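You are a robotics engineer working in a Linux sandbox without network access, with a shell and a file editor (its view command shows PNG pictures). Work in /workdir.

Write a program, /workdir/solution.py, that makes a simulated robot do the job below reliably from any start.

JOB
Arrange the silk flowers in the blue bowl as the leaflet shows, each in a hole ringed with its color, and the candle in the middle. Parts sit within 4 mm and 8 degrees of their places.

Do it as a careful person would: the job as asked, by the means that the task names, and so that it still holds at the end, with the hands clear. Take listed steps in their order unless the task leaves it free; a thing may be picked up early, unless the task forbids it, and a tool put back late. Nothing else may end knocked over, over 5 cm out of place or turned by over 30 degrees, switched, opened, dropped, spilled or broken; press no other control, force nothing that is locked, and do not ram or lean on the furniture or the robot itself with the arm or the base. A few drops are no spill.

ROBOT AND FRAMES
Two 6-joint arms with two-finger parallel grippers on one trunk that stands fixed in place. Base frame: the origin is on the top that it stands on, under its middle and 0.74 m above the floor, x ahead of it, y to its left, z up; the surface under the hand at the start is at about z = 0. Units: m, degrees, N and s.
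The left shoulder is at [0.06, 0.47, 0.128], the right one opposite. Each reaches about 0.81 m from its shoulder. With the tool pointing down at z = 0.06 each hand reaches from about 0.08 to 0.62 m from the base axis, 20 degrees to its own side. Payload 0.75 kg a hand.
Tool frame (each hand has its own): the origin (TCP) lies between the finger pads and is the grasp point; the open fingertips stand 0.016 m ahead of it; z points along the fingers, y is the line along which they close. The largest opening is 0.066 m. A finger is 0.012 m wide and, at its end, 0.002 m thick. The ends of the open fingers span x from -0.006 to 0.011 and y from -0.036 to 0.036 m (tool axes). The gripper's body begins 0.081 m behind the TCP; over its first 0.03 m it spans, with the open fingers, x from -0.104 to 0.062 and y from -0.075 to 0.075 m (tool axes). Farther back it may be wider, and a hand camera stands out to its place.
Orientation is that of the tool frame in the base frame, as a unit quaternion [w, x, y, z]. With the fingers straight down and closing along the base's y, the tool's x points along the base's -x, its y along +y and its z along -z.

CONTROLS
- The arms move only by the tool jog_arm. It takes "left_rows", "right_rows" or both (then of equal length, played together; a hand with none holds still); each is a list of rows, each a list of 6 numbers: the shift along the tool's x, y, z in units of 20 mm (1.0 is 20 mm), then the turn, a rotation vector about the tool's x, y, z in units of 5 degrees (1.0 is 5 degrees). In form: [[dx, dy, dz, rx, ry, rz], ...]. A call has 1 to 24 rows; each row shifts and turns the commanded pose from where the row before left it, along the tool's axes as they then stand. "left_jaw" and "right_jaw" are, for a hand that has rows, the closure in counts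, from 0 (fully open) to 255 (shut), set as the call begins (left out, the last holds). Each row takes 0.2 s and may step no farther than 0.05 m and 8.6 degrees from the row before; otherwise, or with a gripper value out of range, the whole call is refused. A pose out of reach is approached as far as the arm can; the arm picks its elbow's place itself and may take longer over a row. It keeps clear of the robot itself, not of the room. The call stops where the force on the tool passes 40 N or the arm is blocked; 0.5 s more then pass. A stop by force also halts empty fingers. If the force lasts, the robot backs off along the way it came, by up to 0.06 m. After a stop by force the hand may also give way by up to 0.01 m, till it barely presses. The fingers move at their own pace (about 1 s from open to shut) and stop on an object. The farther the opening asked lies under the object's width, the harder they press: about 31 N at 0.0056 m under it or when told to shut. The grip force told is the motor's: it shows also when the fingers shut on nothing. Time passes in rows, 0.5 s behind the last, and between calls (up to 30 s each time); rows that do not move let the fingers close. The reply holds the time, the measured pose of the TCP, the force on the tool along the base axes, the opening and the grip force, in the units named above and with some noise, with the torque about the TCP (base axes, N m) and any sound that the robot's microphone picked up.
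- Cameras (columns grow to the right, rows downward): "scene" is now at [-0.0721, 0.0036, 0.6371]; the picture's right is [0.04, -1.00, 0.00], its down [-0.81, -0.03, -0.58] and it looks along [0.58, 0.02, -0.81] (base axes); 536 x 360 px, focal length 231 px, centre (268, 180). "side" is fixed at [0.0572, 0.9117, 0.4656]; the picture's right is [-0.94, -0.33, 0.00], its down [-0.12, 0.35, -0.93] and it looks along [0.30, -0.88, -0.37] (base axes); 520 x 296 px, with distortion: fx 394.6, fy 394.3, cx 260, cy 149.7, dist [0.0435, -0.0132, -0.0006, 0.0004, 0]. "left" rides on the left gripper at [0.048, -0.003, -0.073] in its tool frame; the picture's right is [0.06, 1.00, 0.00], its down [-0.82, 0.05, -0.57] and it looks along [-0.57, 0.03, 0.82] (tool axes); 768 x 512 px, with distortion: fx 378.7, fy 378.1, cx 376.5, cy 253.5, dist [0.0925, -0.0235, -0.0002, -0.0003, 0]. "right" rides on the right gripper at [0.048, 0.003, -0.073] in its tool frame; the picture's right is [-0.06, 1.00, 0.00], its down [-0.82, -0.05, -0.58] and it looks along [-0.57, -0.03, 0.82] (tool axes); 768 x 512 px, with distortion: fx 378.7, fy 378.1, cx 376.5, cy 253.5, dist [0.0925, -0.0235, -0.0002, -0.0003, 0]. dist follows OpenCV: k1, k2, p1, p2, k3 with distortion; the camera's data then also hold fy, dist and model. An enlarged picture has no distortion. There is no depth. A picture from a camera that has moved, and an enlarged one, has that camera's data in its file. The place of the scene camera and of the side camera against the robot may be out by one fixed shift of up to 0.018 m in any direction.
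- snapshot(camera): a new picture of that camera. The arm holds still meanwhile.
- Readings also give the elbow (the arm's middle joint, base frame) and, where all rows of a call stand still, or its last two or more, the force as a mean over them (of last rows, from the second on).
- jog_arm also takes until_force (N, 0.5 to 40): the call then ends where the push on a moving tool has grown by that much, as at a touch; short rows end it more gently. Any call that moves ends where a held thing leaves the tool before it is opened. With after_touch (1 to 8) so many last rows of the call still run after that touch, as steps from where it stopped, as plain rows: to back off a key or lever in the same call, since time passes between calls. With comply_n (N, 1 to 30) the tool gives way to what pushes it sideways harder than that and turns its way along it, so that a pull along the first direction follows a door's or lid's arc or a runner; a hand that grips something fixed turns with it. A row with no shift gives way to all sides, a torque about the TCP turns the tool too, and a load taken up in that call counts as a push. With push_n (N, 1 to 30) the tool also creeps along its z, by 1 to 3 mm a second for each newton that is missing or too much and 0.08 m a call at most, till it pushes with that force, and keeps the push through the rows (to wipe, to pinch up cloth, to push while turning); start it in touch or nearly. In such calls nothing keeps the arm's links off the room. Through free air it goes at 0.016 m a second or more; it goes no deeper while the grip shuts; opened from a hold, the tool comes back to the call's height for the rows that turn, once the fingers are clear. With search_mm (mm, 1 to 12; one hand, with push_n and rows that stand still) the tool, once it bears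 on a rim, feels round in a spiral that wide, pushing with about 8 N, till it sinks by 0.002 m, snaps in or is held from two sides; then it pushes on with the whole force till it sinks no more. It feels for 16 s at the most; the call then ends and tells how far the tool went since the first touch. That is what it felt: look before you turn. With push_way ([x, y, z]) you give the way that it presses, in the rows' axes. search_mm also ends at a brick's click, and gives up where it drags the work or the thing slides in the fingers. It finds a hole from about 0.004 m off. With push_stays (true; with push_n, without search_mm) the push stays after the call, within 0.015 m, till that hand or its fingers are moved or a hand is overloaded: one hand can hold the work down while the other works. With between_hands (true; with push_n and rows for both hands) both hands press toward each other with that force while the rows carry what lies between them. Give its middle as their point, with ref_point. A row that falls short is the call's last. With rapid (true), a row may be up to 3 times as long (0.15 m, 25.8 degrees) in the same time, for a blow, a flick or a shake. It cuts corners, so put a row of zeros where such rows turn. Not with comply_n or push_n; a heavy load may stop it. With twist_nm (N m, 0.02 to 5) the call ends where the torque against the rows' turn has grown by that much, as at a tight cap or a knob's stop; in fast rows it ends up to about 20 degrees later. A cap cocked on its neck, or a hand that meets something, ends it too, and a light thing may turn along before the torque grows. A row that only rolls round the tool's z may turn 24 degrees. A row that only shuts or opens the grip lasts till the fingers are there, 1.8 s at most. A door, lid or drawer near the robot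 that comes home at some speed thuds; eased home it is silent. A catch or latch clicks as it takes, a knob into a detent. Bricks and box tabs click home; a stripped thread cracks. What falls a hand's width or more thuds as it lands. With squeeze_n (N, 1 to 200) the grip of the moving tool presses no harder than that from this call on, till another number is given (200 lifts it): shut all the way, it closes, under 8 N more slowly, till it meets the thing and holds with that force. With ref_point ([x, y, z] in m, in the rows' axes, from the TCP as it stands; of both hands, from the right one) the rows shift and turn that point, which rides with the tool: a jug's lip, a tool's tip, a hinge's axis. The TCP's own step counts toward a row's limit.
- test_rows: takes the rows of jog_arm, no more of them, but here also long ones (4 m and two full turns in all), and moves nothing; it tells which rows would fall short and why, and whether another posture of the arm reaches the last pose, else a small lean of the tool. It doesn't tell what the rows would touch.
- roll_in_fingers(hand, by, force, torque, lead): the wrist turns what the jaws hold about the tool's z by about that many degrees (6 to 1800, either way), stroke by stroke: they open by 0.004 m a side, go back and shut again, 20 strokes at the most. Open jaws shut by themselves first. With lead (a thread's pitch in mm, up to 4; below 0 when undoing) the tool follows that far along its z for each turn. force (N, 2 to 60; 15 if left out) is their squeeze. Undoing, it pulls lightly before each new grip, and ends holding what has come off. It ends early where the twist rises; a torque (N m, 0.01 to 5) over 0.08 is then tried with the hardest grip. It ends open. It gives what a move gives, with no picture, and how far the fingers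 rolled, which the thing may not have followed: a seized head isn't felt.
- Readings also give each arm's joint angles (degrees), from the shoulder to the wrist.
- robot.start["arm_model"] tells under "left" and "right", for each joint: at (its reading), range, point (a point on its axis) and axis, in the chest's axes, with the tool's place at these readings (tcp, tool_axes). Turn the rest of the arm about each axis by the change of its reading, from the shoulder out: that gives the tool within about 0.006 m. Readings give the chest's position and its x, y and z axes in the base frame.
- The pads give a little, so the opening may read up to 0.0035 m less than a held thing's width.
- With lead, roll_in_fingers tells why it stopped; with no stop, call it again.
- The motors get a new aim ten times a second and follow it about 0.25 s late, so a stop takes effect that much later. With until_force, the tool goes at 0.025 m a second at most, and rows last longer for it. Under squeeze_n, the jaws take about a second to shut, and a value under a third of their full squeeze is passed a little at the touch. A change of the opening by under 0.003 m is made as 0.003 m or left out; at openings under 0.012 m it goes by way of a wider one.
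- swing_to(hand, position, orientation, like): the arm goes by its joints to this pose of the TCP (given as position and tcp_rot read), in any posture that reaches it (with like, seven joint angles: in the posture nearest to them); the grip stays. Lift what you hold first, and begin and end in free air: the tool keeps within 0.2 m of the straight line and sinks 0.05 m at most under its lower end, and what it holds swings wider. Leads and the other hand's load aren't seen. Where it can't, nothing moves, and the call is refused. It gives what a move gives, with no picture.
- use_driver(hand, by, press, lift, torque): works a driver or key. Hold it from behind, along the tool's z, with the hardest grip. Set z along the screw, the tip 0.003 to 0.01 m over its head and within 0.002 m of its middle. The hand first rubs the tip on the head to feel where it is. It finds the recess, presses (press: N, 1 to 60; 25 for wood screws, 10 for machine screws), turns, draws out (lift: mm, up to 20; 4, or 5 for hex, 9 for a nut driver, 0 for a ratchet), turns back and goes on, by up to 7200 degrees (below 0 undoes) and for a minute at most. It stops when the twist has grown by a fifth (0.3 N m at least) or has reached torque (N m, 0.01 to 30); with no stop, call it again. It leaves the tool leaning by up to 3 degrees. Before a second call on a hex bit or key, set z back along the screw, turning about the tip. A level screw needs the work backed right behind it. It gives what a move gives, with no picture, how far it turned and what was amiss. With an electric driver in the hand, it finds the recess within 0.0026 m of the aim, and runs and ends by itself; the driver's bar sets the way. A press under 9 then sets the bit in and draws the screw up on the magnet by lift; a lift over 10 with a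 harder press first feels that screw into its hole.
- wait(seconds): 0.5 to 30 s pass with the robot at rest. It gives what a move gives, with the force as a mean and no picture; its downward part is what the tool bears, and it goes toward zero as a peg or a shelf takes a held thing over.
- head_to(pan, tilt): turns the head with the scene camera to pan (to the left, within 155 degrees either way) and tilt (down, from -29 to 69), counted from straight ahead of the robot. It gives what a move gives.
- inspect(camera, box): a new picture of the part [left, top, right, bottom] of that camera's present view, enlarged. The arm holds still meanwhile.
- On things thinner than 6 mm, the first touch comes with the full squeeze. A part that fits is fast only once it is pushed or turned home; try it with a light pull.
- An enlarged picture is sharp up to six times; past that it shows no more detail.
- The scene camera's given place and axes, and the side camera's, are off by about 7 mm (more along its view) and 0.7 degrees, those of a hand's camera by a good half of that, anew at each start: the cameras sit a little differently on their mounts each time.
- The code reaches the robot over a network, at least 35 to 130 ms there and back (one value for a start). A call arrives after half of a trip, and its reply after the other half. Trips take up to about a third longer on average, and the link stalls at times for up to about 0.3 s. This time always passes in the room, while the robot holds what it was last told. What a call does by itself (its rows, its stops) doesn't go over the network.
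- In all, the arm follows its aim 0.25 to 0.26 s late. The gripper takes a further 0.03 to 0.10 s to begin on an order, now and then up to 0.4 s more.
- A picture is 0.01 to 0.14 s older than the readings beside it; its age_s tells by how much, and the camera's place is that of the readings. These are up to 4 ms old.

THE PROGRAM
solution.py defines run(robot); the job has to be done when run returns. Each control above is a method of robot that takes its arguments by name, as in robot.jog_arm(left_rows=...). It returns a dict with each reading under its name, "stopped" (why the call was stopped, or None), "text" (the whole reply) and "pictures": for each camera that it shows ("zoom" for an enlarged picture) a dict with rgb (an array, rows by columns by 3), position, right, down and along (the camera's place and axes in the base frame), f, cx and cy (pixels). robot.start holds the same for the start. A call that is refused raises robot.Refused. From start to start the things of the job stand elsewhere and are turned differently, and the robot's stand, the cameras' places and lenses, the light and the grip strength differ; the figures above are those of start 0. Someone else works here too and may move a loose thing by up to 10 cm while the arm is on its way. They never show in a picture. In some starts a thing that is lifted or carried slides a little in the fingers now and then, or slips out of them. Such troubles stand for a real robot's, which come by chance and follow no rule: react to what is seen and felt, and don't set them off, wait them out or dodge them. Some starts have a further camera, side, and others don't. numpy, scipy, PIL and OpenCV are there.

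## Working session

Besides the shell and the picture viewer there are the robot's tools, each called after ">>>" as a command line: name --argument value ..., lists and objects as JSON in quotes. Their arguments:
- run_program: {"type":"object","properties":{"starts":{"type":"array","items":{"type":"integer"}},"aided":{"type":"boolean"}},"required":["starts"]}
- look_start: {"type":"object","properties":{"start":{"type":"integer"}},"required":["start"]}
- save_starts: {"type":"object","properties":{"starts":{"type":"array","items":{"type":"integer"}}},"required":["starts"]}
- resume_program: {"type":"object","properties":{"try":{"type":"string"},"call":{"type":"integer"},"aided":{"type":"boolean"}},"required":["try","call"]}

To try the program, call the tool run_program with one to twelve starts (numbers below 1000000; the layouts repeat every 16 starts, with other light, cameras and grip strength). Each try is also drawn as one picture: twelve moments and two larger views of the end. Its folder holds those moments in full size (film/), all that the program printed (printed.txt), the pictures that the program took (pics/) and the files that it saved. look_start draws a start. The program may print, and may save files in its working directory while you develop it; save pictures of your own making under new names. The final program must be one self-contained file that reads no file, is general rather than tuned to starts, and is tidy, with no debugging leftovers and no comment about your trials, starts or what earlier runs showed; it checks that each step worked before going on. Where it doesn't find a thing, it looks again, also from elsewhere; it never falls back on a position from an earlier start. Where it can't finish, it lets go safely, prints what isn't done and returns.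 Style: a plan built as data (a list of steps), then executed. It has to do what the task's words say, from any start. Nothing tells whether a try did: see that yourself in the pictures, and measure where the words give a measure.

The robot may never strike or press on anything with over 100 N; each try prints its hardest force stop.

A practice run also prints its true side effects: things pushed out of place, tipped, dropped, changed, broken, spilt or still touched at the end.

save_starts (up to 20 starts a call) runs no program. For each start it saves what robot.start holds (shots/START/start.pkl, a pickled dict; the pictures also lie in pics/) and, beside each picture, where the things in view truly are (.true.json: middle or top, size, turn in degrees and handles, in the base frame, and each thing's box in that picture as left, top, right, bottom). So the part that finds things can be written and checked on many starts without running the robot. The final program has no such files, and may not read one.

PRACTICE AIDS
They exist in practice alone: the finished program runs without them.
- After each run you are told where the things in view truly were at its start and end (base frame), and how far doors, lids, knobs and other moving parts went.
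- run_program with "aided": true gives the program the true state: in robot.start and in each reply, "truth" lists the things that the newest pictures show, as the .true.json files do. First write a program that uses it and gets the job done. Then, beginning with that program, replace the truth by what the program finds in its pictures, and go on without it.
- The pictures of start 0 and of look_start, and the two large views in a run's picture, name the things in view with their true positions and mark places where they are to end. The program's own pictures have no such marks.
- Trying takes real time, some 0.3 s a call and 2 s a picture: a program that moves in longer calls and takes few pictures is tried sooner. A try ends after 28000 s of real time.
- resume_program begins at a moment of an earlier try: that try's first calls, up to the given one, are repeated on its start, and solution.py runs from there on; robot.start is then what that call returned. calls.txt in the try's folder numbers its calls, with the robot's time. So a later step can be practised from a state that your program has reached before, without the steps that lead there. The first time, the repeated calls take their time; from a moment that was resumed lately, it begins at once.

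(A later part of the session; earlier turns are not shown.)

```bash
cd /workdir/dev; cat s6_job.py
```

```text
# ---------------------------------------------------------------- the steps of the job

TRIES = 6
CUP_WIDTH = 0.0274    # opening that is read when the frog is held by its cup
EMPTY = 0.002         # fingers that are shut further than this hold nothing
FROG_BALLS = np.vstack([np.c_[circle(-0.015 * UP, 0.04), np.full(8, 0.02)], (0, 0, -0.012, 0.02)])
DESCENT = np.array([0.03, 0.024, 0.018, 0.011, 0.004, -0.002, -0.007, -0.012, -0.017])    # heights over a resting place
CLOSING_IN = np.array([-0.016, -0.006, 0.0])                                            # along the tool, to a grip
ENTRY = np.array([-0.004, 0.0, 0.004, 0.008, 0.012, 0.017])                             # depths under a hole's mouth
HOMING = np.array([-0.006, -0.002, 0.001, 0.004, 0.007, 0.01, 0.013])                  # depths past its bottom
AIMS = 0.003 * np.vstack([np.zeros((2, 3)), direction(np.radians([0, 180, 90, 270]))])    # round a hole that is missed


class Job(Planner):
    def __init__(self, robot):
        super().__init__(robot)
        self.put_back = None    # sets down what is held
        self.way_back = None    # the arm that is in a tight place, and the postures that take it out
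        self.whim = 0.0         # after a setback, choices are shaken up by this much

    def carry_out(self, step):
        """Tries the step, looking anew after each setback. Tells whether it was done."""
        for attempt in range(TRIES):
            self.whim = 0.15 * attempt
            try:
                log('STEP', step.name, attempt)  #DEV
                if attempt:
                    self.look_again()
                step.action(self, *step.arguments)
                return True
            except (Setback, self.robot.Refused, ValueError, IndexError) as trouble:
                log_trouble(trouble)  #DEV
                print(f"{step.name}: {trouble}")
        return False

    # ------------------------------------------------------------ moves that all parts share

    def leave(self):
        if self.way_back:
            (arm, postures), self.way_back = self.way_back, None
            arm.send(arm.rows_through(postures, CAREFUL))

    def reach_over(self, arm, tool, opening):
        """Brings the open hand before the pose in which it will close."""
        arm.grip(opening)
        self.travel(arm, arm.backward(tool @ shift(z=-BACK_OFF[-1] - 0.01)))

    def close_on(self, arm, tool, width, name):
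        postures = arm.backward(backed(tool, [0.05, 0.028, 0.0]))
        self.way_back = arm, postures[:1]
        arm.approach(*postures, self.obstacles(arm))
        reached, met = arm.advance(tool, tool[:3, 2], CLOSING_IN, firmness=10)
        if met and reached < -0.007:
            raise Setback(f"something keeps the fingers from the {name}")
        if met:
            arm.move(arm.backward(backed(tool, [0.001 - reached])), CREEP)
        log('  at grasp', ((inverse(tool) @ arm.tool)[:3, 3] * 1000).round(1), arm.force)  #DEV
        opening = arm.opening
        stopped = arm.grip(0)
        log('  grip', arm.opening, width)  #DEV
        if stopped or abs(arm.opening - width) > 0.003 + 0.25 * width:
            arm.grip(opening)
            raise Setback(f"the fingers did not close on the {name}")
        self.way_back = None

    def let_go(self, arm, opening):
        arm.grip(opening)
        arm.load = self.put_back = None
        self.way_back = arm, arm.backward(backed(arm.tool, BACK_OFF[1:]))
        self.leave()

    def lower_and_let_go(self, arm, tool, radius):
        self.travel(arm, arm.backward(shift(z=0.11) @ tool))
        arm.advance(tool, -UP, -np.r_[0.09, 0.07, 0.055, 0.04, DESCENT[:-2]], firmness=12)
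        self.let_go(arm, min(FULL_OPENING, 2 * radius + 0.016))

    def clear_hands(self):
        """Sets down what is still held, and parks the open hands."""
        self.leave()
        for arm in self.arms:
            if arm.load is not None:
                arm.send([STILL] * 5)
                if arm.opening > EMPTY:
                    self.put_back()
                arm.load = None
        for arm in self.arms:
            self.park(arm)
            arm.grip(FULL_OPENING)

    def look_again(self):
        self.clear_hands()
        self.look_over()
        if self.table.frog_seated:
            self.review_holes()
        self.survey(4 if self.table.frog_seated else 0, (40, 90))

    # ------------------------------------------------------------ getting ready

    def get_ready(self):
        for arm in self.arms:
            arm.grip(FULL_OPENING)
            arm.take_bearings()
            arm.move([PARKED], FAST)
        self.look_over()
        self.survey(0)

    def calibrate_first(self):
        self.calibrate_on_frog(6)
        self.look_over()
        self.survey(0)

    def calibrate_again(self):
        self.seat_frog()
        self.calibrate_on_frog(5)
        self.look_over()
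        self.survey(4)

    # ------------------------------------------------------------ the frog

    def frog_by_hand(self, arm, guess, reach):
        """The frog as the arm's own camera finds it from where it is."""
        frog, agreeing = fit_frog([sight_rings(self.hand_view(arm), guess, reach, 14)], guess, LOOSE_SPREAD / (1, 1, 7, 5, 5, 1))
        log('  frog by hand', agreeing, ((frog - guess)[:3, 3] * 1000).round(1), angle_between(frog[:3, 2], UP).round(1))  #DEV
        if agreeing < 3:
            raise Setback("the frog is not where it should be")
        return frog

    def find_seat(self, arm):
        """Where the middle of the frog's top belongs."""
        table = self.table
        if norm(table.frog[:2, 3] - table.bowl) < BOWL_RADIUS:
            return np.r_[table.bowl, SEATED_HEIGHT]
        views = self.two_views(arm, circle(np.r_[table.bowl, BOWL_HEIGHT], 0.06), (0.2, 0.28), (60, 90))
        recess, clarity = fit_recess(views, table.bowl)
        log('  recess', recess, clarity)  #DEV
        if clarity < 0.6:
            raise Setback("the bowl's recess is not to be seen")
        table.bowl = recess[:2]
        return recess + UP * (SEATED_HEIGHT - BOWL_HEIGHT)

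    def take_frog(self, arm, grasp):
        """Lifts the frog by its cup, and gives its frame in the tool's."""
        table = self.table
        self.reach_over(arm, table.frog @ grasp, 0.05)
        frog = self.frog_by_hand(arm, table.frog, 0.015)
        self.close_on(arm, frog @ grasp, CUP_WIDTH, "frog")
        held = inverse(arm.tool) @ frog
        table.frog, arm.load = None, np.c_[apply(held, FROG_BALLS[:, :3]), FROG_BALLS[:, 3]]
        self.put_back = lambda: self.lower_and_let_go(arm, self.plan_frog_aside(arm, held), CUP_RADIUS)
        arm.move(arm.backward(shifted(arm.tool, [0.04 * UP, 0.09 * UP])), CAREFUL)
        return held

    def check_bowl(self, arm, held):
        """Makes sure that the bowl is still under the held frog."""
        bowl = shift(*self.table.bowl)
        view = self.head_view(corners(bowl[:3, 3] + 0.05 * UP, (0.1, 0.1, 0.03)), frog_solids(arm.tool @ held))
        found, most = BOWL_OUTLINE.evidence([view], bowl, 0.009)
        log('  bowl under frog', found, most)  #DEV
        if found < 0.3 * most:
            self.park(arm)
            self.overview = self.head.snapshot(self.robot_blockers(self.head))
            self.find_empty_bowl()
            raise Setback("the bowl has been moved")

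    def lower_frog(self, arm, held, seat):
        """Sets the held frog down in the recess. If it lands on the edge, it is tried again the way that the edge pushed it."""
        def postures(*heights):
            return arm.backward(shifted(seat @ inverse(held), np.outer(heights, UP)))

        for _ in range(4):
            for _ in range(4):
                before, held = held, inverse(arm.tool) @ self.frog_by_hand(arm, arm.tool @ held, 0.01)
                if arm.tool[2, 3] < (seat @ inverse(held))[2, 3] + 0.05 and norm((held - before)[:2, 3]) < 0.001:
                    break
                arm.approach(*postures(0.07, 0.036, 0.012), self.obstacles(arm))
            free = arm.force
            reached, met = arm.advance(seat @ inverse(held), -UP, -DESCENT, firmness=16)
            log('  frog down', ((arm.tool @ held - seat)[:3, 3] * 1000).round(1), met, arm.force - free)  #DEV
            if not met:
                break
            if reached > -0.007:
                return seat
            seat = shift(*0.0015 * unit((arm.force - free) * (1, 1, 0))) @ seat
            arm.move(postures(0.07), CAREFUL)
        raise Setback("the frog does not come to rest in the bowl")

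    def seat_frog(self):
        table = self.table
        if table.frog_seated:
            return
        arm, grasp, turn = self.plan_frog()
        seat = pose(rot_z(turn), self.find_seat(arm))
        held = self.take_frog(arm, grasp)
        over = arm.backward(shift(z=0.085) @ seat @ inverse(held))
        self.travel(arm, over)
        self.check_bowl(arm, held)
        self.way_back = arm, [over]
        table.frog = self.lower_frog(arm, held, seat)
        self.let_go(arm, 0.05)
        table.frog = self.frog_by_hand(arm, table.frog, 0.008)
        if not table.frog_seated:
            raise Setback("the frog does not sit flat in the bowl")

    # ------------------------------------------------------------ the flowers and the candle

    def next_errand(self, kind):
        """Chooses a part, looks at it from near by and plans for it as it is then found."""
        sticks = [stick for stick in self.table.loose if stick.kind is kind]
        if not sticks:
            raise Setback(f"no loose {kind.name} is in sight")
        errand = self.plan_errand(sticks, self.whim)
        for _ in range(3):
            arm = errand.arm
            arm.grip(FULL_OPENING)
            errand = self.plan_errand([self.look_closely(arm, errand.stick)], self.whim, errand)
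            if errand.arm is arm:
                break
        return errand

    def carry(self, arm, held, radius):
        arm.load = held.balls()
        self.put_back = lambda: self.lay_down(arm, held, radius)

    def take(self, errand):
        arm, hold, stick, table = errand.arm, errand.hold, errand.stick, self.table
        log('  errand', arm.name, 'lean', hold.lean, 'at', hold.at, 'hole', errand.hole and errand.hole.bearing, stick.head)  #DEV
        others = table.built_solids() + table.loose_solids(without=stick)
        self.reach_over(arm, errand.tool, best_opening(errand.tool, hold.radius, others))
        if self.missing(stick, *self.quick_looks(arm, stick)):
            raise Setback(f"the {stick.kind.name} has been moved")
        self.close_on(arm, errand.tool, hold.width, stick.kind.name)
        table.loose.remove(stick)
        self.carry(arm, hold.held(), hold.radius)
        arm.move(arm.backward(shifted(errand.tool, way_out(stick, others))), CAREFUL)
        if arm.opening < EMPTY:
            raise Setback(f"the {stick.kind.name} did not stay in the fingers")

    def lay_down(self, arm, held, radius):
        tool = self.plan_lay_down(arm, held, radius)
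        self.lower_and_let_go(arm, tool, radius)
        self.table.loose.append(held.moved(tool))

    def push_in(self, arm, held, hole, tool, aim):
        """Tries the part in the hole, aiming that far aside. Tells whether it went home; if not, it is taken out again."""
        mouth = self.table.frog @ hole.frame()
        axis, tool = mouth[:3, 2], shift(*mouth[:3, :3] @ aim) @ tool
        over, near, level, inside = arm.backward(shifted(tool, np.outer([OVER_MOUTH, 0.009, 0.0, -0.01], axis)))
        self.travel(arm, over)
        self.way_back = arm, [over]
        arm.approach(over, near, inside, self.obstacles(arm))
        log_hover(self, arm, held, hole)  #DEV
        self.way_back = arm, [level, over]
        self.table.tried.add(hole)
        depth, met = arm.advance(tool, -axis, ENTRY, firmness=12)
        if not met:
            depth, met = arm.advance(tool, -axis, hole.depth + HOMING, firmness=6.5)
        log('  pushed', round(depth * 1000, 1), met, arm.force, arm.opening)  #DEV
        if met and depth > hole.depth - 0.008:
            return True
        self.leave()
        return False

    def insert(self, errand):
        arm, hold, table, held = errand.arm, errand.hold, self.table, errand.hold.held()
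        put = self.plan_put(arm, held, hold.radius, errand.hole)
        for aim in AIMS:
            held = self.measure_held(arm, hold, held, arm.backward(put.tool))
            self.carry(arm, held, hold.radius)
            if not self.track_frog():
                log('  LOST FROG')  #DEV
                self.look_over()
                continue
            hole, put = max(((hole, self.plan_put(arm, held, hold.radius, hole)) for hole in table.empty(held.kind)),
                            key=lambda pair: pair[1].score + 2 * (pair[0] is errand.hole))
            if np.isinf(put.score):
                raise Setback(f"the {held.kind.name} can't go into a hole as it is held")
            if self.push_in(arm, held, hole, put.tool, aim):
                opening = best_opening(arm.tool, hold.radius, table.solids())
                table.filled.append(hole)
                self.let_go(arm, opening)
                return hole
        raise Setback(f"the {held.kind.name} does not go into its hole")

    def check_seated(self, arm, hole):
        stick = seated(hole, self.table.frog)
        if self.missing(stick, *self.quick_looks(arm, stick), lambda: self.two_views(arm, circle(stick.head, 0.02), (0.2, 0.3), (20, 60))):
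            if self.track_frog():
                self.table.filled.remove(hole)
            raise Setback(f"the {hole.kind.name} does not stand in its hole")

    def set_parts(self, kind, count):
        """Sets parts of that kind until so many stand in the frog."""
        moves = 0
        while sum(hole.kind is kind for hole in self.table.filled) < count:
            errand = self.next_errand(kind)
            self.take(errand)
            if errand.hole:
                hole = self.insert(errand)
                log_seated(self, errand.arm, hole)  #DEV
                self.check_seated(errand.arm, hole)
                continue
            self.put_back()
            moves += 1
            if moves > 3:
                raise Setback(f"the {kind.name} can't be brought to where it can go into a hole")

    def finish(self):
        """Checks all parts, sets again any that has come out, and takes the hands away."""
        for kind in KINDS:
            self.set_parts(kind, sum(hole.kind is kind for hole in HOLES))
        self.clear_hands()
        if not self.track_frog():
            raise Setback("the bowl has been moved")
        self.review_holes()
        self.clear_hands()
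        if len(self.table.filled) < len(HOLES):
            raise Setback("a part has come out of its hole")


@dataclass(frozen=True)
class Step:
    name: str
    action: callable
    arguments: tuple = ()


PLAN = [
    Step("look over the table", Job.get_ready),
    Step("calibrate on the frog", Job.calibrate_first),
    Step("put the frog into the bowl", Job.seat_frog),
    Step("calibrate on the frog in the bowl and find the flowers", Job.calibrate_again),
    *[Step(f"set {kind.name} {number}", Job.set_parts, (kind, number)) for kind in (MUM, ROSE, TULIP) for number in (1, 2, 3)],
    Step("set the candle", Job.set_parts, (CANDLE, 1)),
    Step("check the centerpiece and take the hands away", Job.finish),
]


def run(robot):
    job = Job(robot)
    watch(job)  #DEV
    for number, step in enumerate(PLAN):
        if not job.carry_out(step):
            with suppress(Setback, robot.Refused):
                job.clear_hands()
            print("Not done:", "; ".join(step.name for step in PLAN[number:]))
            return
    print("The centerpiece is done.")
```

```bash
cd /workdir/dev; cat s4_cell.py s5_plan.py
```

```text
# ---------------------------------------------------------------- moving about and looking

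HEAD_AIMS = ((0, 58), (14, 54), (-14, 54))    # pan and tilt: the usual aim of the head, then two others
ABOVE_FINGERS = np.radians(17)                # a hand camera looks at things this far above its picture's middle
LOOSE_SPREAD = np.array([0.02, 0.02, 0.02, 0.2, 0.2, 0.5])    # how well a frog is known that may be tilted
TILTS = [np.eye(3)] + [rot_z(turn) @ rot_y(tilt) @ rot_z(-turn) for tilt, turn in zip(*grid((0.17, 0.35), np.arange(8) * np.pi / 4))]


class Cell:
    """The robot at its table. One arm works at a time while the other is parked."""

    def __init__(self, robot):
        self.robot, self.table = robot, Table()
        self.arms = [Arm(robot, "left"), Arm(robot, "right")]
        self.cameras = {arm: Camera(robot, arm.name, arm) for arm in self.arms}
        self.head = Camera(robot, "scene")
        self.overview = None
        self.stands = []

    def other(self, arm):
        return self.arms[arm is self.arms[0]]

    def nearest_arm(self):
        return min(self.arms, key=lambda arm: norm(arm.shoulder - self.table.frog[:3, 3]))

    def surroundings(self, arm):
        return ROBOT_SOLIDS + KEEP_OUT + self.other(arm).solids(PARKED, FULL_OPENING)

    def obstacles(self, arm):
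        return self.table.solids() + self.surroundings(arm)

    def robot_blockers(self, camera):
        return ROBOT_SOLIDS + [solid for arm in self.arms for solid in (
            finger_solids(arm.tool, arm.opening) if arm is camera.arm else arm.solids(arm.q, arm.opening))]

    def follow_path(self, arm, goal):
        if arm.astray:
            arm.take_bearings()
        for margin in (0.035, 0.02, 0.01):
            path = find_path(arm, arm.q, goal, arm.hand(), self.obstacles(arm), margin)
            if path:
                log('   path', arm.name, margin, len(path))  #DEV
                return arm.move(path, FAST if margin > 0.03 else BRISK, rests=1)
        raise Setback(f"the {arm.name} arm has no free way")

    def park(self, *arms):
        for arm in arms:
            if effort(arm.q, PARKED) > 0.15:
                self.follow_path(arm, PARKED)
                arm.lag = np.zeros(6)

    def travel(self, arm, goal):
        self.park(self.other(arm))
        self.follow_path(arm, goal)

    def viewpoints(self, arm, aims, points, distances, rises, count=4000):
        """Postures in which the arm's camera faces one of the aims; the camera's places; which points it sees."""
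        camera = self.cameras[arm]
        back = direction(RNG.uniform(0, 2 * np.pi, count), np.radians(RNG.uniform(*rises, count)))
        eyes = RNG.choice(aims, count) + back * RNG.uniform(*distances, (count, 1))
        frames = frame_along(eyes, -back, (1, 0, 0)) @ pose(rot_z(RNG.uniform(0, 2 * np.pi, count)) @ rot_x(-ABOVE_FINGERS))
        q = arm.backward(frames @ inverse(camera.mount))
        keep = np.flatnonzero(joint_room(q) > 4)[:300]
        keep = keep[arm.clearance(q[keep], arm.hand(), self.obstacles(arm)) > 0.045]
        q, eyes, local = q[keep], eyes[keep, None], apply(inverse(frames[keep]), points)
        seen = np.all(np.abs(local[..., :2]) < local[..., 2:] * camera.half_field, -1)
        seen &= ranges(np.zeros(3), unit(local), finger_solids(inverse(camera.mount), arm.opening)) == FAR
        seen &= ranges(eyes, unit(points - eyes), self.table.built_solids() + ROBOT_SOLIDS) > norm(local) - 0.012
        return q, eyes, seen

    def hand_view(self, arm, q=None):
        if q is not None:
            self.travel(arm, q)
        camera = self.cameras[arm]
        return camera.snapshot(self.robot_blockers(camera) + self.table.built_solids())

    def head_view(self, points, blockers=None):
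        self.overview.frame = self.head.locate(self.overview.given)
        blockers = self.table.built_solids() if blockers is None else blockers
        return self.head.enlarge(self.overview, np.asarray(points), self.robot_blockers(self.head) + blockers)

    def two_views(self, arm, points, distances, rises):
        """Two views of the points from well apart, by the arm's camera."""
        middle = np.mean(points, 0)
        for further in (0.0, 0.1, 0.2):
            q, eyes, seen = self.viewpoints(arm, [middle], points, np.add(distances, (0, further)), rises)
            if len(q) > 15:
                break
        if len(q) < 2:
            raise Setback(f"the {arm.name} arm has no place to look from")
        apart = angle_between(eyes - middle, eyes[:, 0] - middle)
        worth = 4 * seen.mean(-1) - 4 * norm(eyes[:, 0] - middle)
        worth = worth[:, None] + worth + 2 * ramp(apart, 0, 45) - 0.3 * (effort(q, arm.q)[:, None] + effort(q[:, None], q))
        return [self.hand_view(arm, q[n]) for n in np.unravel_index(worth.argmax(), worth.shape)]

    # ------------------------------------------------------------ the bowl, the leaflet, the holders and the frog

    def look_over(self):
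        """Finds the bowl and the frog, then the leaflet and the holders."""
        self.park(*self.arms)
        table = self.table
        for pan, tilt in HEAD_AIMS:
            self.robot.head_to(pan=pan, tilt=tilt)
            self.overview = self.head.snapshot(self.robot_blockers(self.head))
            if self.find_bowl_and_frog():
                break
        else:
            raise Setback("the bowl and the frog are not both to be seen")
        taken = ROBOT_SOLIDS + table.bowl_solids() + frog_solids(table.frog)
        leaflet, fit = LEAFLET_OUTLINE.search(self.overview, np.arange(-40, 41, 4), taken)
        table.leaflet = leaflet if fit > 0.5 else table.leaflet
        table.holders = find_holders(self.overview, taken + table.leaflet_solids(), table.holders)
        log('  leaflet', leaflet[:2, 3], fit, 'holders', [h.middle[:2] for h in table.holders])  #DEV

    def find_empty_bowl(self):
        bowl, fit = BOWL_OUTLINE.search(self.overview, [0], ROBOT_SOLIDS)
        log('  bowl', bowl[:2, 3], fit)  #DEV
        if fit > 0.5:
            self.table.bowl = bowl[:2, 3]
        return fit > 0.5

    def find_bowl_and_frog(self):
        table = self.table
        empty = not table.filled and self.find_empty_bowl()
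        if self.stands and table.frog is not None and self.track_frog():
            return True
        frog = self.find_frog(FROG_OUTLINE, FROG_HEIGHT, [upright(table.bowl, 0, 0.1, 0.05)]) if empty else None
        if frog is None and self.stands:
            frog = self.find_frog(COLLAR_OUTLINE, SEATED_HEIGHT, [])
            if frog is not None and replace(table, frog=frog, bowl=frog[:2, 3]).frog_seated:
                table.bowl = frog[:2, 3]
        if frog is not None:
            table.frog = frog
        return frog is not None

    def frog_view(self, guess, reach):
        return self.head_view(corners(guess[:3, 3], (0.05 + reach, 0.05 + reach, 0.01)))

    def find_frog(self, outline, height, taken):
        """The frog's frame, if its rings show near that height over one of the places where the outline fits best."""
        table = self.table
        turned = np.eye(3) if table.frog is None else levelled(table.frog, 0)[:3, :3]
        may_be_tilted = self.stands and not table.filled
        tilts, spread = (TILTS, LOOSE_SPREAD) if may_be_tilted else (TILTS[:1], FLAT_SPREAD)
        for _ in range(3):
            place = outline.search(self.overview, [0], ROBOT_SOLIDS + taken)[0][:3, 3] + UP * height
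            view = self.frog_view(pose(position=place), 0.03)
            for tilt in tilts:
                frog = pose(tilt @ turned, place)
                for reach, turn in ((0.03, 60), (0.004, 4)):
                    frog, agreeing = fit_frog([sight_rings(view, frog, reach, turn)], frog, spread)
                log('  frog', place, frog[:3, 3], frog[:3, 2], agreeing)  #DEV
                if agreeing >= max(3, 7 - len(table.filled)):
                    return frog
            taken = taken + [upright(place, 0, 0.1, 0.01)]
        return None

    def track_frog(self):
        """Follows a small shift of the frog, and of the bowl if it sits in it. Tells whether it is still about there."""
        table = self.table
        view = self.frog_view(table.frog, 0.03)
        frog, agreeing = fit_frog([sight_rings(view, table.frog, 0.01, 6)], table.frog)
        log('  track', agreeing, (frog - table.frog)[:3, 3] * 1000, (frog - table.frog)[1, 0].round(3))  #DEV
        if agreeing < (3 if table.filled else 5):
            shown = [head_shows(view, stick) for stick in table.placed()]
            return shown.count(True) >= max(3, 3 * shown.count(False))
        if norm(apply(frog, RING_PLACES) - apply(table.frog, RING_PLACES)).max() > 0.0008:
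            table.bowl = frog[:2, 3] if table.frog_seated else table.bowl
            table.frog = frog
        return True

    def calibrate_on_frog(self, looks):
        """Looks at the frog from postures that differ much, and calibrates arms and cameras on all such looks."""
        self.park(*self.arms)
        table = self.table
        stand = Stand(SEATED_HEIGHT if table.frog_seated else FROG_HEIGHT, table.frog, [])

        def add(sighting):
            if len(sighting.rings) >= 4:
                stand.sightings.append(sighting)
                calibrate([*self.cameras.values(), self.head], self.stands + [stand])
                table.frog = stand.frog
                table.bowl = stand.frog[:2, 3] if stand.height == SEATED_HEIGHT else table.bowl

        add(sight_rings(self.frog_view(table.frog, 0.02), table.frog, 0.02, 10))
        for arm in self.arms:
            q, eyes, seen = self.viewpoints(arm, [table.frog[:3, 3]], apply(table.frog, RING_PLACES * 1.2), (0.17, 0.42), (40, 88), 8000)
            q, chosen = q[seen.mean(-1) >= 0.85 * seen.mean(-1).max(initial=0.5)], [arm.q]
            while len(chosen) <= min(looks, len(q)):
                chosen.append(q[np.min([norm(q - c) for c in chosen[1:]] or [-effort(q, arm.q)], 0).argmax()])
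            chosen = chosen[1:]
            while chosen:
                nearest = chosen.pop(int(np.argmin(effort(np.array(chosen), arm.q))))
                add(sight_rings(self.hand_view(arm, nearest), table.frog, 0.04, 10))
        self.park(*self.arms)
        log('  calibrated', [(s.view.camera.name[0], len(s.rings), round(s.miss(stand.frog) * 1000, 2)) for s in stand.sightings], table.frog[:3, 3], np.degrees([a.offset for a in self.arms]).round(1).tolist())  #DEV
        if len(stand.sightings) <= looks or not self.track_frog() or norm((table.frog - stand.frog)[:3, 3]) > 0.002:
            raise Setback("the frog did not stay in sight at one place")
        self.stands.append(stand)

    # ------------------------------------------------------------ the flowers and the candle

    def survey(self, looks, rises=(60, 90)):
        """Finds all loose parts anew, with the head's camera and so many looks of each hand."""
        self.park(*self.arms)
        table = self.table
        xs, ys = (np.linspace(low, high, count) for low, high, count in zip(TABLE_LOW, TABLE_HIGH, (3, 4)))
        views = [self.head_view(np.stack(grid(xs[i:i + 2], ys[j:j + 2], (0, 0.06)), -1)) for i in range(2) for j in range(3)]
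        points = np.stack(grid(np.arange(0.05, 0.72, 0.045), np.arange(-0.6, 0.64, 0.045), [0.02]), -1)
        points = points[gaps(points, table.fixed_solids() + ROBOT_SOLIDS) > 0.01]
        times = np.zeros(len(points))
        for arm in self.arms:
            own = (points[:, 1] - 0.02) * arm.sign < 0
            for _ in range(looks):
                q, eyes, seen = self.viewpoints(arm, points[own], points, (0.32, 0.45), rises)
                worth = np.sum(seen * 0.25 ** times * (0.3 + own) * np.minimum(0.42 / norm(points - eyes), 1) ** 3, -1)
                best = np.argmax(worth / (1 + 0.1 * effort(q, arm.q)))
                views.append(self.hand_view(arm, q[best]))
                times += seen[best] * (norm(points - eyes[best]) < 0.6)
        dump(self, 'survey', views)  #DEV
        table.holders = [refine_holder(views, holder)[0] for holder in table.holders]
        table.loose = [stick for kind in KINDS for stick in find_sticks(views, kind, table, len(table.empty(kind)), table.loose)]
        log_sticks(self, 'survey', table.loose)  #DEV

    def review_holes(self):
        """Brings the list of filled holes up to date."""
        table = self.table
        heads = np.array([seated(hole, table.frog).head for hole in HOLES])
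        views = [self.head_view(corners(heads.mean(0), 0.09))] + self.two_views(self.nearest_arm(), heads, (0.26, 0.36), (25, 55))
        dump(self, 'review', views)  #DEV
        for hole in table.tried:
            verdicts = [head_shows(view, seated(hole, table.frog)) for view in views]
            log('  review', hole.kind.name, hole.bearing, verdicts, hole in table.filled)  #DEV
            if hole not in table.filled and verdicts.count(True) >= 2 and False not in verdicts:
                table.filled.append(hole)
            elif hole in table.filled and verdicts.count(False) >= 2:
                table.filled.remove(hole)

    def look_closely(self, arm, stick):
        """The part as the arm's camera finds it from near by, where it was last seen or beside that."""
        kind, table = stick.kind, self.table
        views = self.two_views(arm, stick.at(np.linspace(0, kind.length, 8)) + 0.012 * UP, (0.18, 0.26), (40, 90))
        dump(self, 'close', views, stick)  #DEV
        before = table.holders  #DEV
        table.holders = [refine_holder(views, h)[0] if gaps(stick.head, [h]) < 0.06 else h for h in table.holders]
        log_holders(before, table.holders)  #DEV
        found = find_sticks(views, kind, table, 3, [stick], stick.head[:2] - 0.13, stick.head[:2] + 0.13)
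        log_sticks(self, 'close', found)  #DEV
        table.loose.remove(stick)
        if not found:
            raise Setback(f"the {kind.name} is not where it was seen")
        stick = grounded(min(found, key=lambda s: norm(s.head - stick.head)))
        table.loose = [s for s in table.loose if s.kind is not kind or norm(s.head - stick.head) > 0.025] + [stick]
        return stick

    def missing(self, stick, *looks):
        """Whether some of these looks show that the part is not at its place, and none that it is."""
        verdicts = []
        for look in looks:
            verdicts += [head_shows(view, stick) for view in look()]
            if any(verdicts):
                return False
        return False in verdicts

    def quick_looks(self, arm, stick):
        """Looks at the part for which nothing has to move."""
        return lambda: [self.hand_view(arm)], lambda: [self.head_view(corners(stick.head, 0.05))]

    def showing_postures(self, arm, held, then):
        """Two postures in which the head's camera sees the held part's stem against the bare table, from two sides."""
        count, eye, frog = 6000, self.overview.eye, self.table.frog[:3, 3]
        tips = frog + direction(RNG.uniform(0, 2 * np.pi, count)) * RNG.uniform(0.06, 0.26, (count, 1))
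< truncated lines 275-280 >
...))
        q = arm.backward(tools)
        keep = np.flatnonzero(joint_room(q) > 4)
        keep = keep[np.argsort(clutter[keep])[:400]]
        middles, radii = arm.balls(q[keep], hand_balls(arm.opening))
        in_the_way = (segment_distance(middles[:, None], eye, stems[keep][:, :4, None]) < radii + 0.008).any((1, 2))
        clutter[keep] += 0.5 * (segment_distance(middles, eye, frog) < radii + 0.03).any(-1)
        keep = keep[~in_the_way & (arm.clearance(q[keep], arm.hand(), self.obstacles(arm)) > 0.04)]
        if len(keep) < 2:
            raise Setback(f"the {held.kind.name} can't be shown to the camera")
        q, sight = q[keep], unit(tips[keep] - eye)
        across = (np.cross(axes[keep], sight)[:, None] @ tools[keep, :3, :3])[:, 0]
        worth = -4 * clutter[keep] - 3 * norm(tips[keep] - frog)
        worth = (worth[:, None] + worth + 4 * norm(np.cross(across[:, None], across))
                 - 0.3 * (effort(q, arm.q)[:, None] + effort(q[:, None], q) + 2 * effort(q, then)))
        return [q[n] for n in np.unravel_index(worth.argmax(), worth.shape)]

    def measure_held(self, arm, hold, held, then):
        """The held part in the tool's frame, as the head's camera finds it. It may have swung in the fingers."""
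        kind, views = held.kind, []
        for q in self.showing_postures(arm, held, then):
            self.travel(arm, q)
            view = self.head_view(corners(apply(arm.tool, [held.at(kind.length / 2)])[0], 0.35 * kind.length))
            views.append(view.seen_from(arm.tool))

        def in_fingers(_, tips, axes):
            return -np.sum(((tips + axes * hold.at - hold.point) / (0.006, 0.0015, 0.006)) ** 2, -1)

        swing, tilt, x, z = grid(np.radians(np.arange(-60, 61, 1.5)), np.radians(np.arange(-9, 10, 1.5)), *[(-0.005, 0, 0.005)] * 2)
        axes = rot_y(swing) @ (held.axis + np.outer(tilt, (0, 1, 0)))[..., None]
        axes = unit(axes[..., 0])
        tips = hold.point + np.stack([x, 0 * x, z], -1) - axes * hold.at
        best = np.argmax(stick_evidence(views, kind, tips, axes)[:, 0].sum(0) + in_fingers(kind, tips, axes))
        found = refine_stick(views, Stick(kind, tips[best], axes[best]), in_fingers, 0.003)
        log('  in hand', 'turned', angle_between(found.axis, held.axis).round(1), 'grip', ((found.at(hold.at) - hold.point) * 1000).round(1), 'fit', found.fit, 'axis', found.axis)  #DEV
        log_sticks(self, 'held', [found.moved(arm.tool)])  #DEV
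        if found.fit[0] < 0.25:
            raise Setback(f"the {kind.name} is not to be seen in the hand")
        return found


# ---------------------------------------------------------------- choosing how to take and to put a part

ROLLS = pose(rot_z(np.radians(np.arange(0, 360, 10))))
BACK_OFF = np.array([0.0, 0.025, 0.05])    # along the tool, from a part that the open fingers are round
OVER_MOUTH = 0.035                         # a part starts on its way into a hole this far over it
GOOD_ENOUGH = 5.0                          # least score of a pick and a put together, of 8 at best


@dataclass(frozen=True)
class Hold:
    """A way to hold a part."""
    kind: Kind
    at: float        # where along the part
    lean: float      # angle between the tool and the part's axis; above zero the stem points to the camera's side
    ahead: float     # how much nearer to the fingertips than usual
    radius: float
    width: float     # opening that should be read
    cost: float

    @property
    def point(self):
        return PAD + self.ahead * UP

    def held(self):
        """The part in the tool's frame."""
        axis = rot_y(np.radians(self.lean)) @ -UP
        return Stick(self.kind, self.point - axis * self.at, axis)


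def head_holds(kind):
    """Holds with which a part can be put into its hole."""
    return [Hold(kind, kind.head, lean, ahead, kind.head_radius, kind.grip_width,
                 abs(abs(lean) - 45) / 100 + 0.2 * (lean < 0) + 80 * ahead)
            for ahead in (0.0, 0.005) for lean in (45, 60, 75, 90, 30, 20, -30, -45, -60, -75, -90)]


def other_holds(kind):
    """Holds that only serve to move a part."""
    by_stem = [Hold(kind, at, lean, 0.007, kind.stem_radius + 0.003, 1.85 * kind.stem_radius,
                    1 + abs(abs(lean) - 90) / 100 + 5 * (kind.bare - at))
               for at in np.arange(kind.bare - 0.012, 0.012, -0.018) for lean in (90, -90, 65, -65, 115, -115)]
    return [Hold(kind, kind.head, -120, 0.002, kind.head_radius, kind.grip_width, 0.7)] + by_stem


def tools_at(frames, held):
    """Tool poses that bring the held part into those frames, with the hand on the side of their x axis."""
    return frames @ inverse(frame_along(held.tip, held.axis, -UP))


def shifted(tools, shifts):
    return pose(position=shifts) @ tools[..., None, :, :]


def backed(tools, distances):
    return tools[..., None, :, :] @ shift(z=-np.asarray(distances))


def rate(arm, strokes, radius, hard, soft=()):
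    """How roomy each stroke is for a hand that is just open round that radius. Soft solids may be brushed."""
    q = arm.backward(strokes)
    room, scores = stroke_room(q), np.full(len(q), -np.inf)
    keep = np.flatnonzero((room > 2) & (strokes[:, 0, 2, 2] < 0.1))
    if len(keep):
        hand = hand_balls(2 * radius + 0.003)
        hard_gap, soft_gap = (arm.clearance(q[keep], hand, solids, 4).min(-1) for solids in (hard, soft))
        score = 1.5 * ramp(hard_gap, 0, 0.015) + 1.5 * ramp(soft_gap, -0.01, 0.012) + ramp(room[keep], 0, 14)
        scores[keep] = np.where((hard_gap > 0.0015) & (soft_gap > -0.008), score, -np.inf)
    return scores


def best_opening(tool, radius, solids):
    """The opening that leaves the fingers as much room inside as outside."""
    def room(opening):
        balls = hand_balls(opening)
        return min(opening / 2 - radius, np.min(gaps(apply(tool, balls[:, :3]), solids) - balls[:, 3]))

    return min(FULL_OPENING, max(2 * radius + np.arange(0.004, 0.021, 0.002), key=room))


def way_out(stick, solids):
    """Shifts that take the part up, after a slide from under whatever is over it."""
    slides = [np.zeros(3)]
    if stick.axis[2] < 0.8:
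        slides += [direction(bearing) * far + 0.002 * UP for bearing, far in zip(*grid(np.arange(16) * np.pi / 8, (0.025, 0.05, 0.09)))]
    balls = stick.balls(30) + (0, 0, 0, 0.002)

    def trouble(slide):
        shifts = np.vstack([np.linspace(0, slide, 13)[1:], slide + np.outer(np.arange(1, 17) * 0.004, UP)])
        overlap = np.maximum(balls[:, 3] - gaps(balls[:, :3] + shifts[:, None], solids), 0)
        return np.sum(overlap.max(-1) * norm(np.diff(shifts, axis=0, prepend=0))) + 0.0015 * norm(slide)

    slide = min(slides, key=trouble)
    return np.array([slide, slide + 0.04 * UP, slide + 0.08 * UP])


@dataclass
class Stroke:
    """The best of several strokes: its score and the tool's pose at the part."""
    score: float
    tool: np.ndarray


def best_stroke(scores, tools):
    return Stroke(scores.max(), tools[scores.argmax()])


@dataclass
class Errand:
    """Which arm takes which part, and how. Without a hole, the part is only moved to where it can be taken better."""
    stick: Stick
    arm: Arm
    hold: Hold
    tool: np.ndarray
    hole: Hole = None


class Planner(Cell):
    def hard_solids(self, arm):
        return self.table.built_solids() + self.surroundings(arm)

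    def plan_pick(self, arm, hold, stick, out):
        tools = tools_at(stick.frame() @ ROLLS, hold.held())
        strokes = np.concatenate([backed(tools, BACK_OFF[::-1]), shifted(tools, out)], 1)
        sunk = max(0, stick.kind.head_radius + 0.001 - stick.head[2])    # it can't be: the table is that much lower there
        scores = rate(arm, shift(z=sunk) @ strokes, hold.radius, self.hard_solids(arm), self.table.loose_solids(without=stick))
        return best_stroke(scores - np.abs(tools[:, 2, 1]), tools)

    def plan_put(self, arm, held, radius, hole, table=None):
        """The tool's pose is the one with the part's lower end at the hole's mouth."""
        table = table or self.table
        mouth = table.frog @ hole.frame()
        tools, axis = tools_at(mouth @ ROLLS, held), mouth[:3, 2]
        going_in = shifted(tools, np.outer([OVER_MOUTH, 0, -hole.depth - 0.003], axis))
        strokes = np.concatenate([going_in, backed(going_in[:, -1], BACK_OFF[1:])], 1)
        return best_stroke(rate(arm, strokes, radius, table.solids() + self.surroundings(arm)), tools)

    def plan_errand(self, sticks, whim, like=None):
        """The best next errand for those parts; they are shared out among the holes so that few need be moved first."""
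        kind, table = sticks[0].kind, self.table
        outs = [way_out(stick, table.built_solids() + table.loose_solids(without=stick)) for stick in sticks]

        def plan_picks(holds):
            ways = [(arm, hold) for arm in self.arms for hold in holds]
            picks = [[self.plan_pick(arm, hold, stick, out) for arm, hold in ways] for stick, out in zip(sticks, outs)]
            scores = np.array([[pick.score - 10 * norm(out[0]) for pick in row] for row, out in zip(picks, outs)])
            scores += [0.5 * (arm is (like and like.arm)) - hold.cost for arm, hold in ways] + RNG.normal(0, whim, scores.shape)
            return ways, picks, scores

        ways, picks, taking = plan_picks(head_holds(kind))
        holes = table.empty(kind)
        putting = np.array([[self.plan_put(arm, hold.held(), hold.radius, hole).score + 0.5 * (hole is (like and like.hole))
                             for arm, hold in ways] for hole in holes])
        both = taking[:, None] + putting
        best = both.max(-1)
        log('  plan', kind.name, 'take', taking.max(-1).round(1), 'put', putting.max(-1).round(1), 'both', best.round(1).tolist())  #DEV
        s, h = max(zip(*linear_sum_assignment(np.maximum(best, 0), maximize=True)), key=lambda pair: best[pair])
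        if best[s, h] > GOOD_ENOUGH:
            w = both[s, h].argmax()
            return Errand(sticks[s], *ways[w], picks[s][w].tool, holes[h])
        ways, picks, taking = plan_picks(head_holds(kind) + other_holds(kind))
        s, w = np.unravel_index(taking.argmax(), taking.shape)
        if np.isinf(taking[s, w]):
            raise Setback(f"no hand can get at a {kind.name}")
        return Errand(sticks[s], *ways[w], picks[s][w].tool)

    def plan_lay_down(self, arm, held, radius):
        """Tool pose that lays the held part on a free place, best on one from which it can go straight into a hole."""
        kind, count = held.kind, 1500
        axes = direction(RNG.uniform(0, 2 * np.pi, count), np.radians(kind.lying_slope))
        tips = RNG.uniform((0.08, -0.42, 0), (0.5, 0.45, 0), (count, 3)) - axes * (1, 1, 0) * kind.head + UP * (kind.stem_radius + 0.002)
        points = tips[:, None] + axes[:, None] * np.linspace(0, kind.length, 8)[:, None]
        free = gaps(points, self.obstacles(arm)).min(-1) - kind.head_radius
        keep = np.flatnonzero((free > 0.015) & np.all((points[..., :2] > TABLE_LOW + 0.06) & (points[..., :2] < TABLE_HIGH - 0.06), (1, 2)))[:400]
        frames = frame_along(tips[keep], axes[keep])

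        def rate_there(arm, held, radius):
            tools = tools_at(frames, held)
            strokes = np.concatenate([shifted(tools, [0.08 * UP]), backed(tools, BACK_OFF)], 1)
            return rate(arm, strokes, radius, self.obstacles(arm))

        ways = [(max(self.plan_put(a, hold.held(), hold.radius, hole).score for hole in self.table.empty(kind)) - hold.cost, a, hold)
                for a in self.arms for hold in head_holds(kind)[:11]]
        onward = np.max([rate_there(a, hold.held(), hold.radius) + score for score, a, hold in sorted(ways, key=lambda w: -w[0])[:10]], 0)
        scores = rate_there(arm, held, radius) + np.maximum(onward, 0) + ramp(free[keep], 0, 0.05)
        if not np.isfinite(scores).any():
            raise Setback(f"there is no place to lay the {kind.name} down")
        return best_stroke(scores, tools_at(frames, held)).tool

    def plan_frog_aside(self, arm, held):
        """Tool pose that stands the held frog on a free place near by."""
        places = RNG.uniform((0.1, -0.4, FROG_HEIGHT), (0.5, 0.45, FROG_HEIGHT), (600, 3))
        free = gaps(places, self.obstacles(arm), 0.2) - FROG_RADIUS
        tools = pose(rot_z(RNG.uniform(0, 2 * np.pi, len(places))), places) @ inverse(held)
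        strokes = np.concatenate([shifted(tools, [0.08 * UP]), backed(tools, BACK_OFF)], 1)
        scores = rate(arm, strokes, CUP_RADIUS, self.obstacles(arm)) + 8 * ramp(free, 0, 0.03) - 4 * norm(places - arm.tool[:3, 3])
        if not np.isfinite(scores).any():
            raise Setback("there is no place to stand the frog on")
        return best_stroke(scores, tools).tool

    def access(self, turn):
        """How well the arms would get at all holes of the frog if it sat in the bowl with that turn."""
        scores = []
        for hole in RINGED_HOLES:
            earlier = [other for other in RINGED_HOLES if KINDS.index(other.kind) < KINDS.index(hole.kind)]
            table = replace(self.table, frog=pose(rot_z(turn), np.r_[self.table.bowl, SEATED_HEIGHT]), loose=[], filled=earlier)
            scores.append([max(0, *(self.plan_put(arm, hold.held(), hold.radius, hole, table).score for hold in head_holds(hole.kind)[:3]))
                           for arm in self.arms])
        return 2 * np.max(scores, 1).min() + np.mean(scores)

    def plan_frog(self):
        """The arm that carries the frog, its tool's pose in the frog's frame and the frog's turn in the bowl."""
        turns = np.radians(np.arange(0, 360, 15))
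        access = np.tile([self.access(turn) for turn in turns[:8]], 3)
        leans = np.radians([0, 15, -15, 30, -30])
        grasps = (shift(z=0.017) @ ROLLS[:, None] @ pose(rot_y(np.pi + leans)) @ pose(position=-PAD)).reshape(-1, 4, 4)
        seats = pose(rot_z(turns), np.r_[self.table.bowl, SEATED_HEIGHT])
        without_frog, options = replace(self.table, frog=None), []
        for arm in self.arms:
            def rate_at(frog):
                strokes = np.concatenate([shifted(frog @ grasps, [0.09 * UP]), backed(frog @ grasps, BACK_OFF)], 1)
                return rate(arm, strokes, CUP_RADIUS + 0.004, without_frog.fixed_solids() + self.surroundings(arm), without_frog.loose_solids())

            scores = rate_at(self.table.frog) + [rate_at(seat) for seat in seats] + access[:, None] - 2 * np.tile(np.abs(leans), len(ROLLS))
            t, g = np.unravel_index(scores.argmax(), scores.shape)
            options.append((scores[t, g], arm, grasps[g], turns[t]))
        score, *choice = max(options, key=lambda option: option[0])
        log('  frog plan', access[:8].round(1), score, choice[0].name, choice[1][:3, 2], np.degrees(choice[2]))  #DEV
        if np.isinf(score):
            raise Setback("no arm can carry the frog to the bowl")
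        return choice
```

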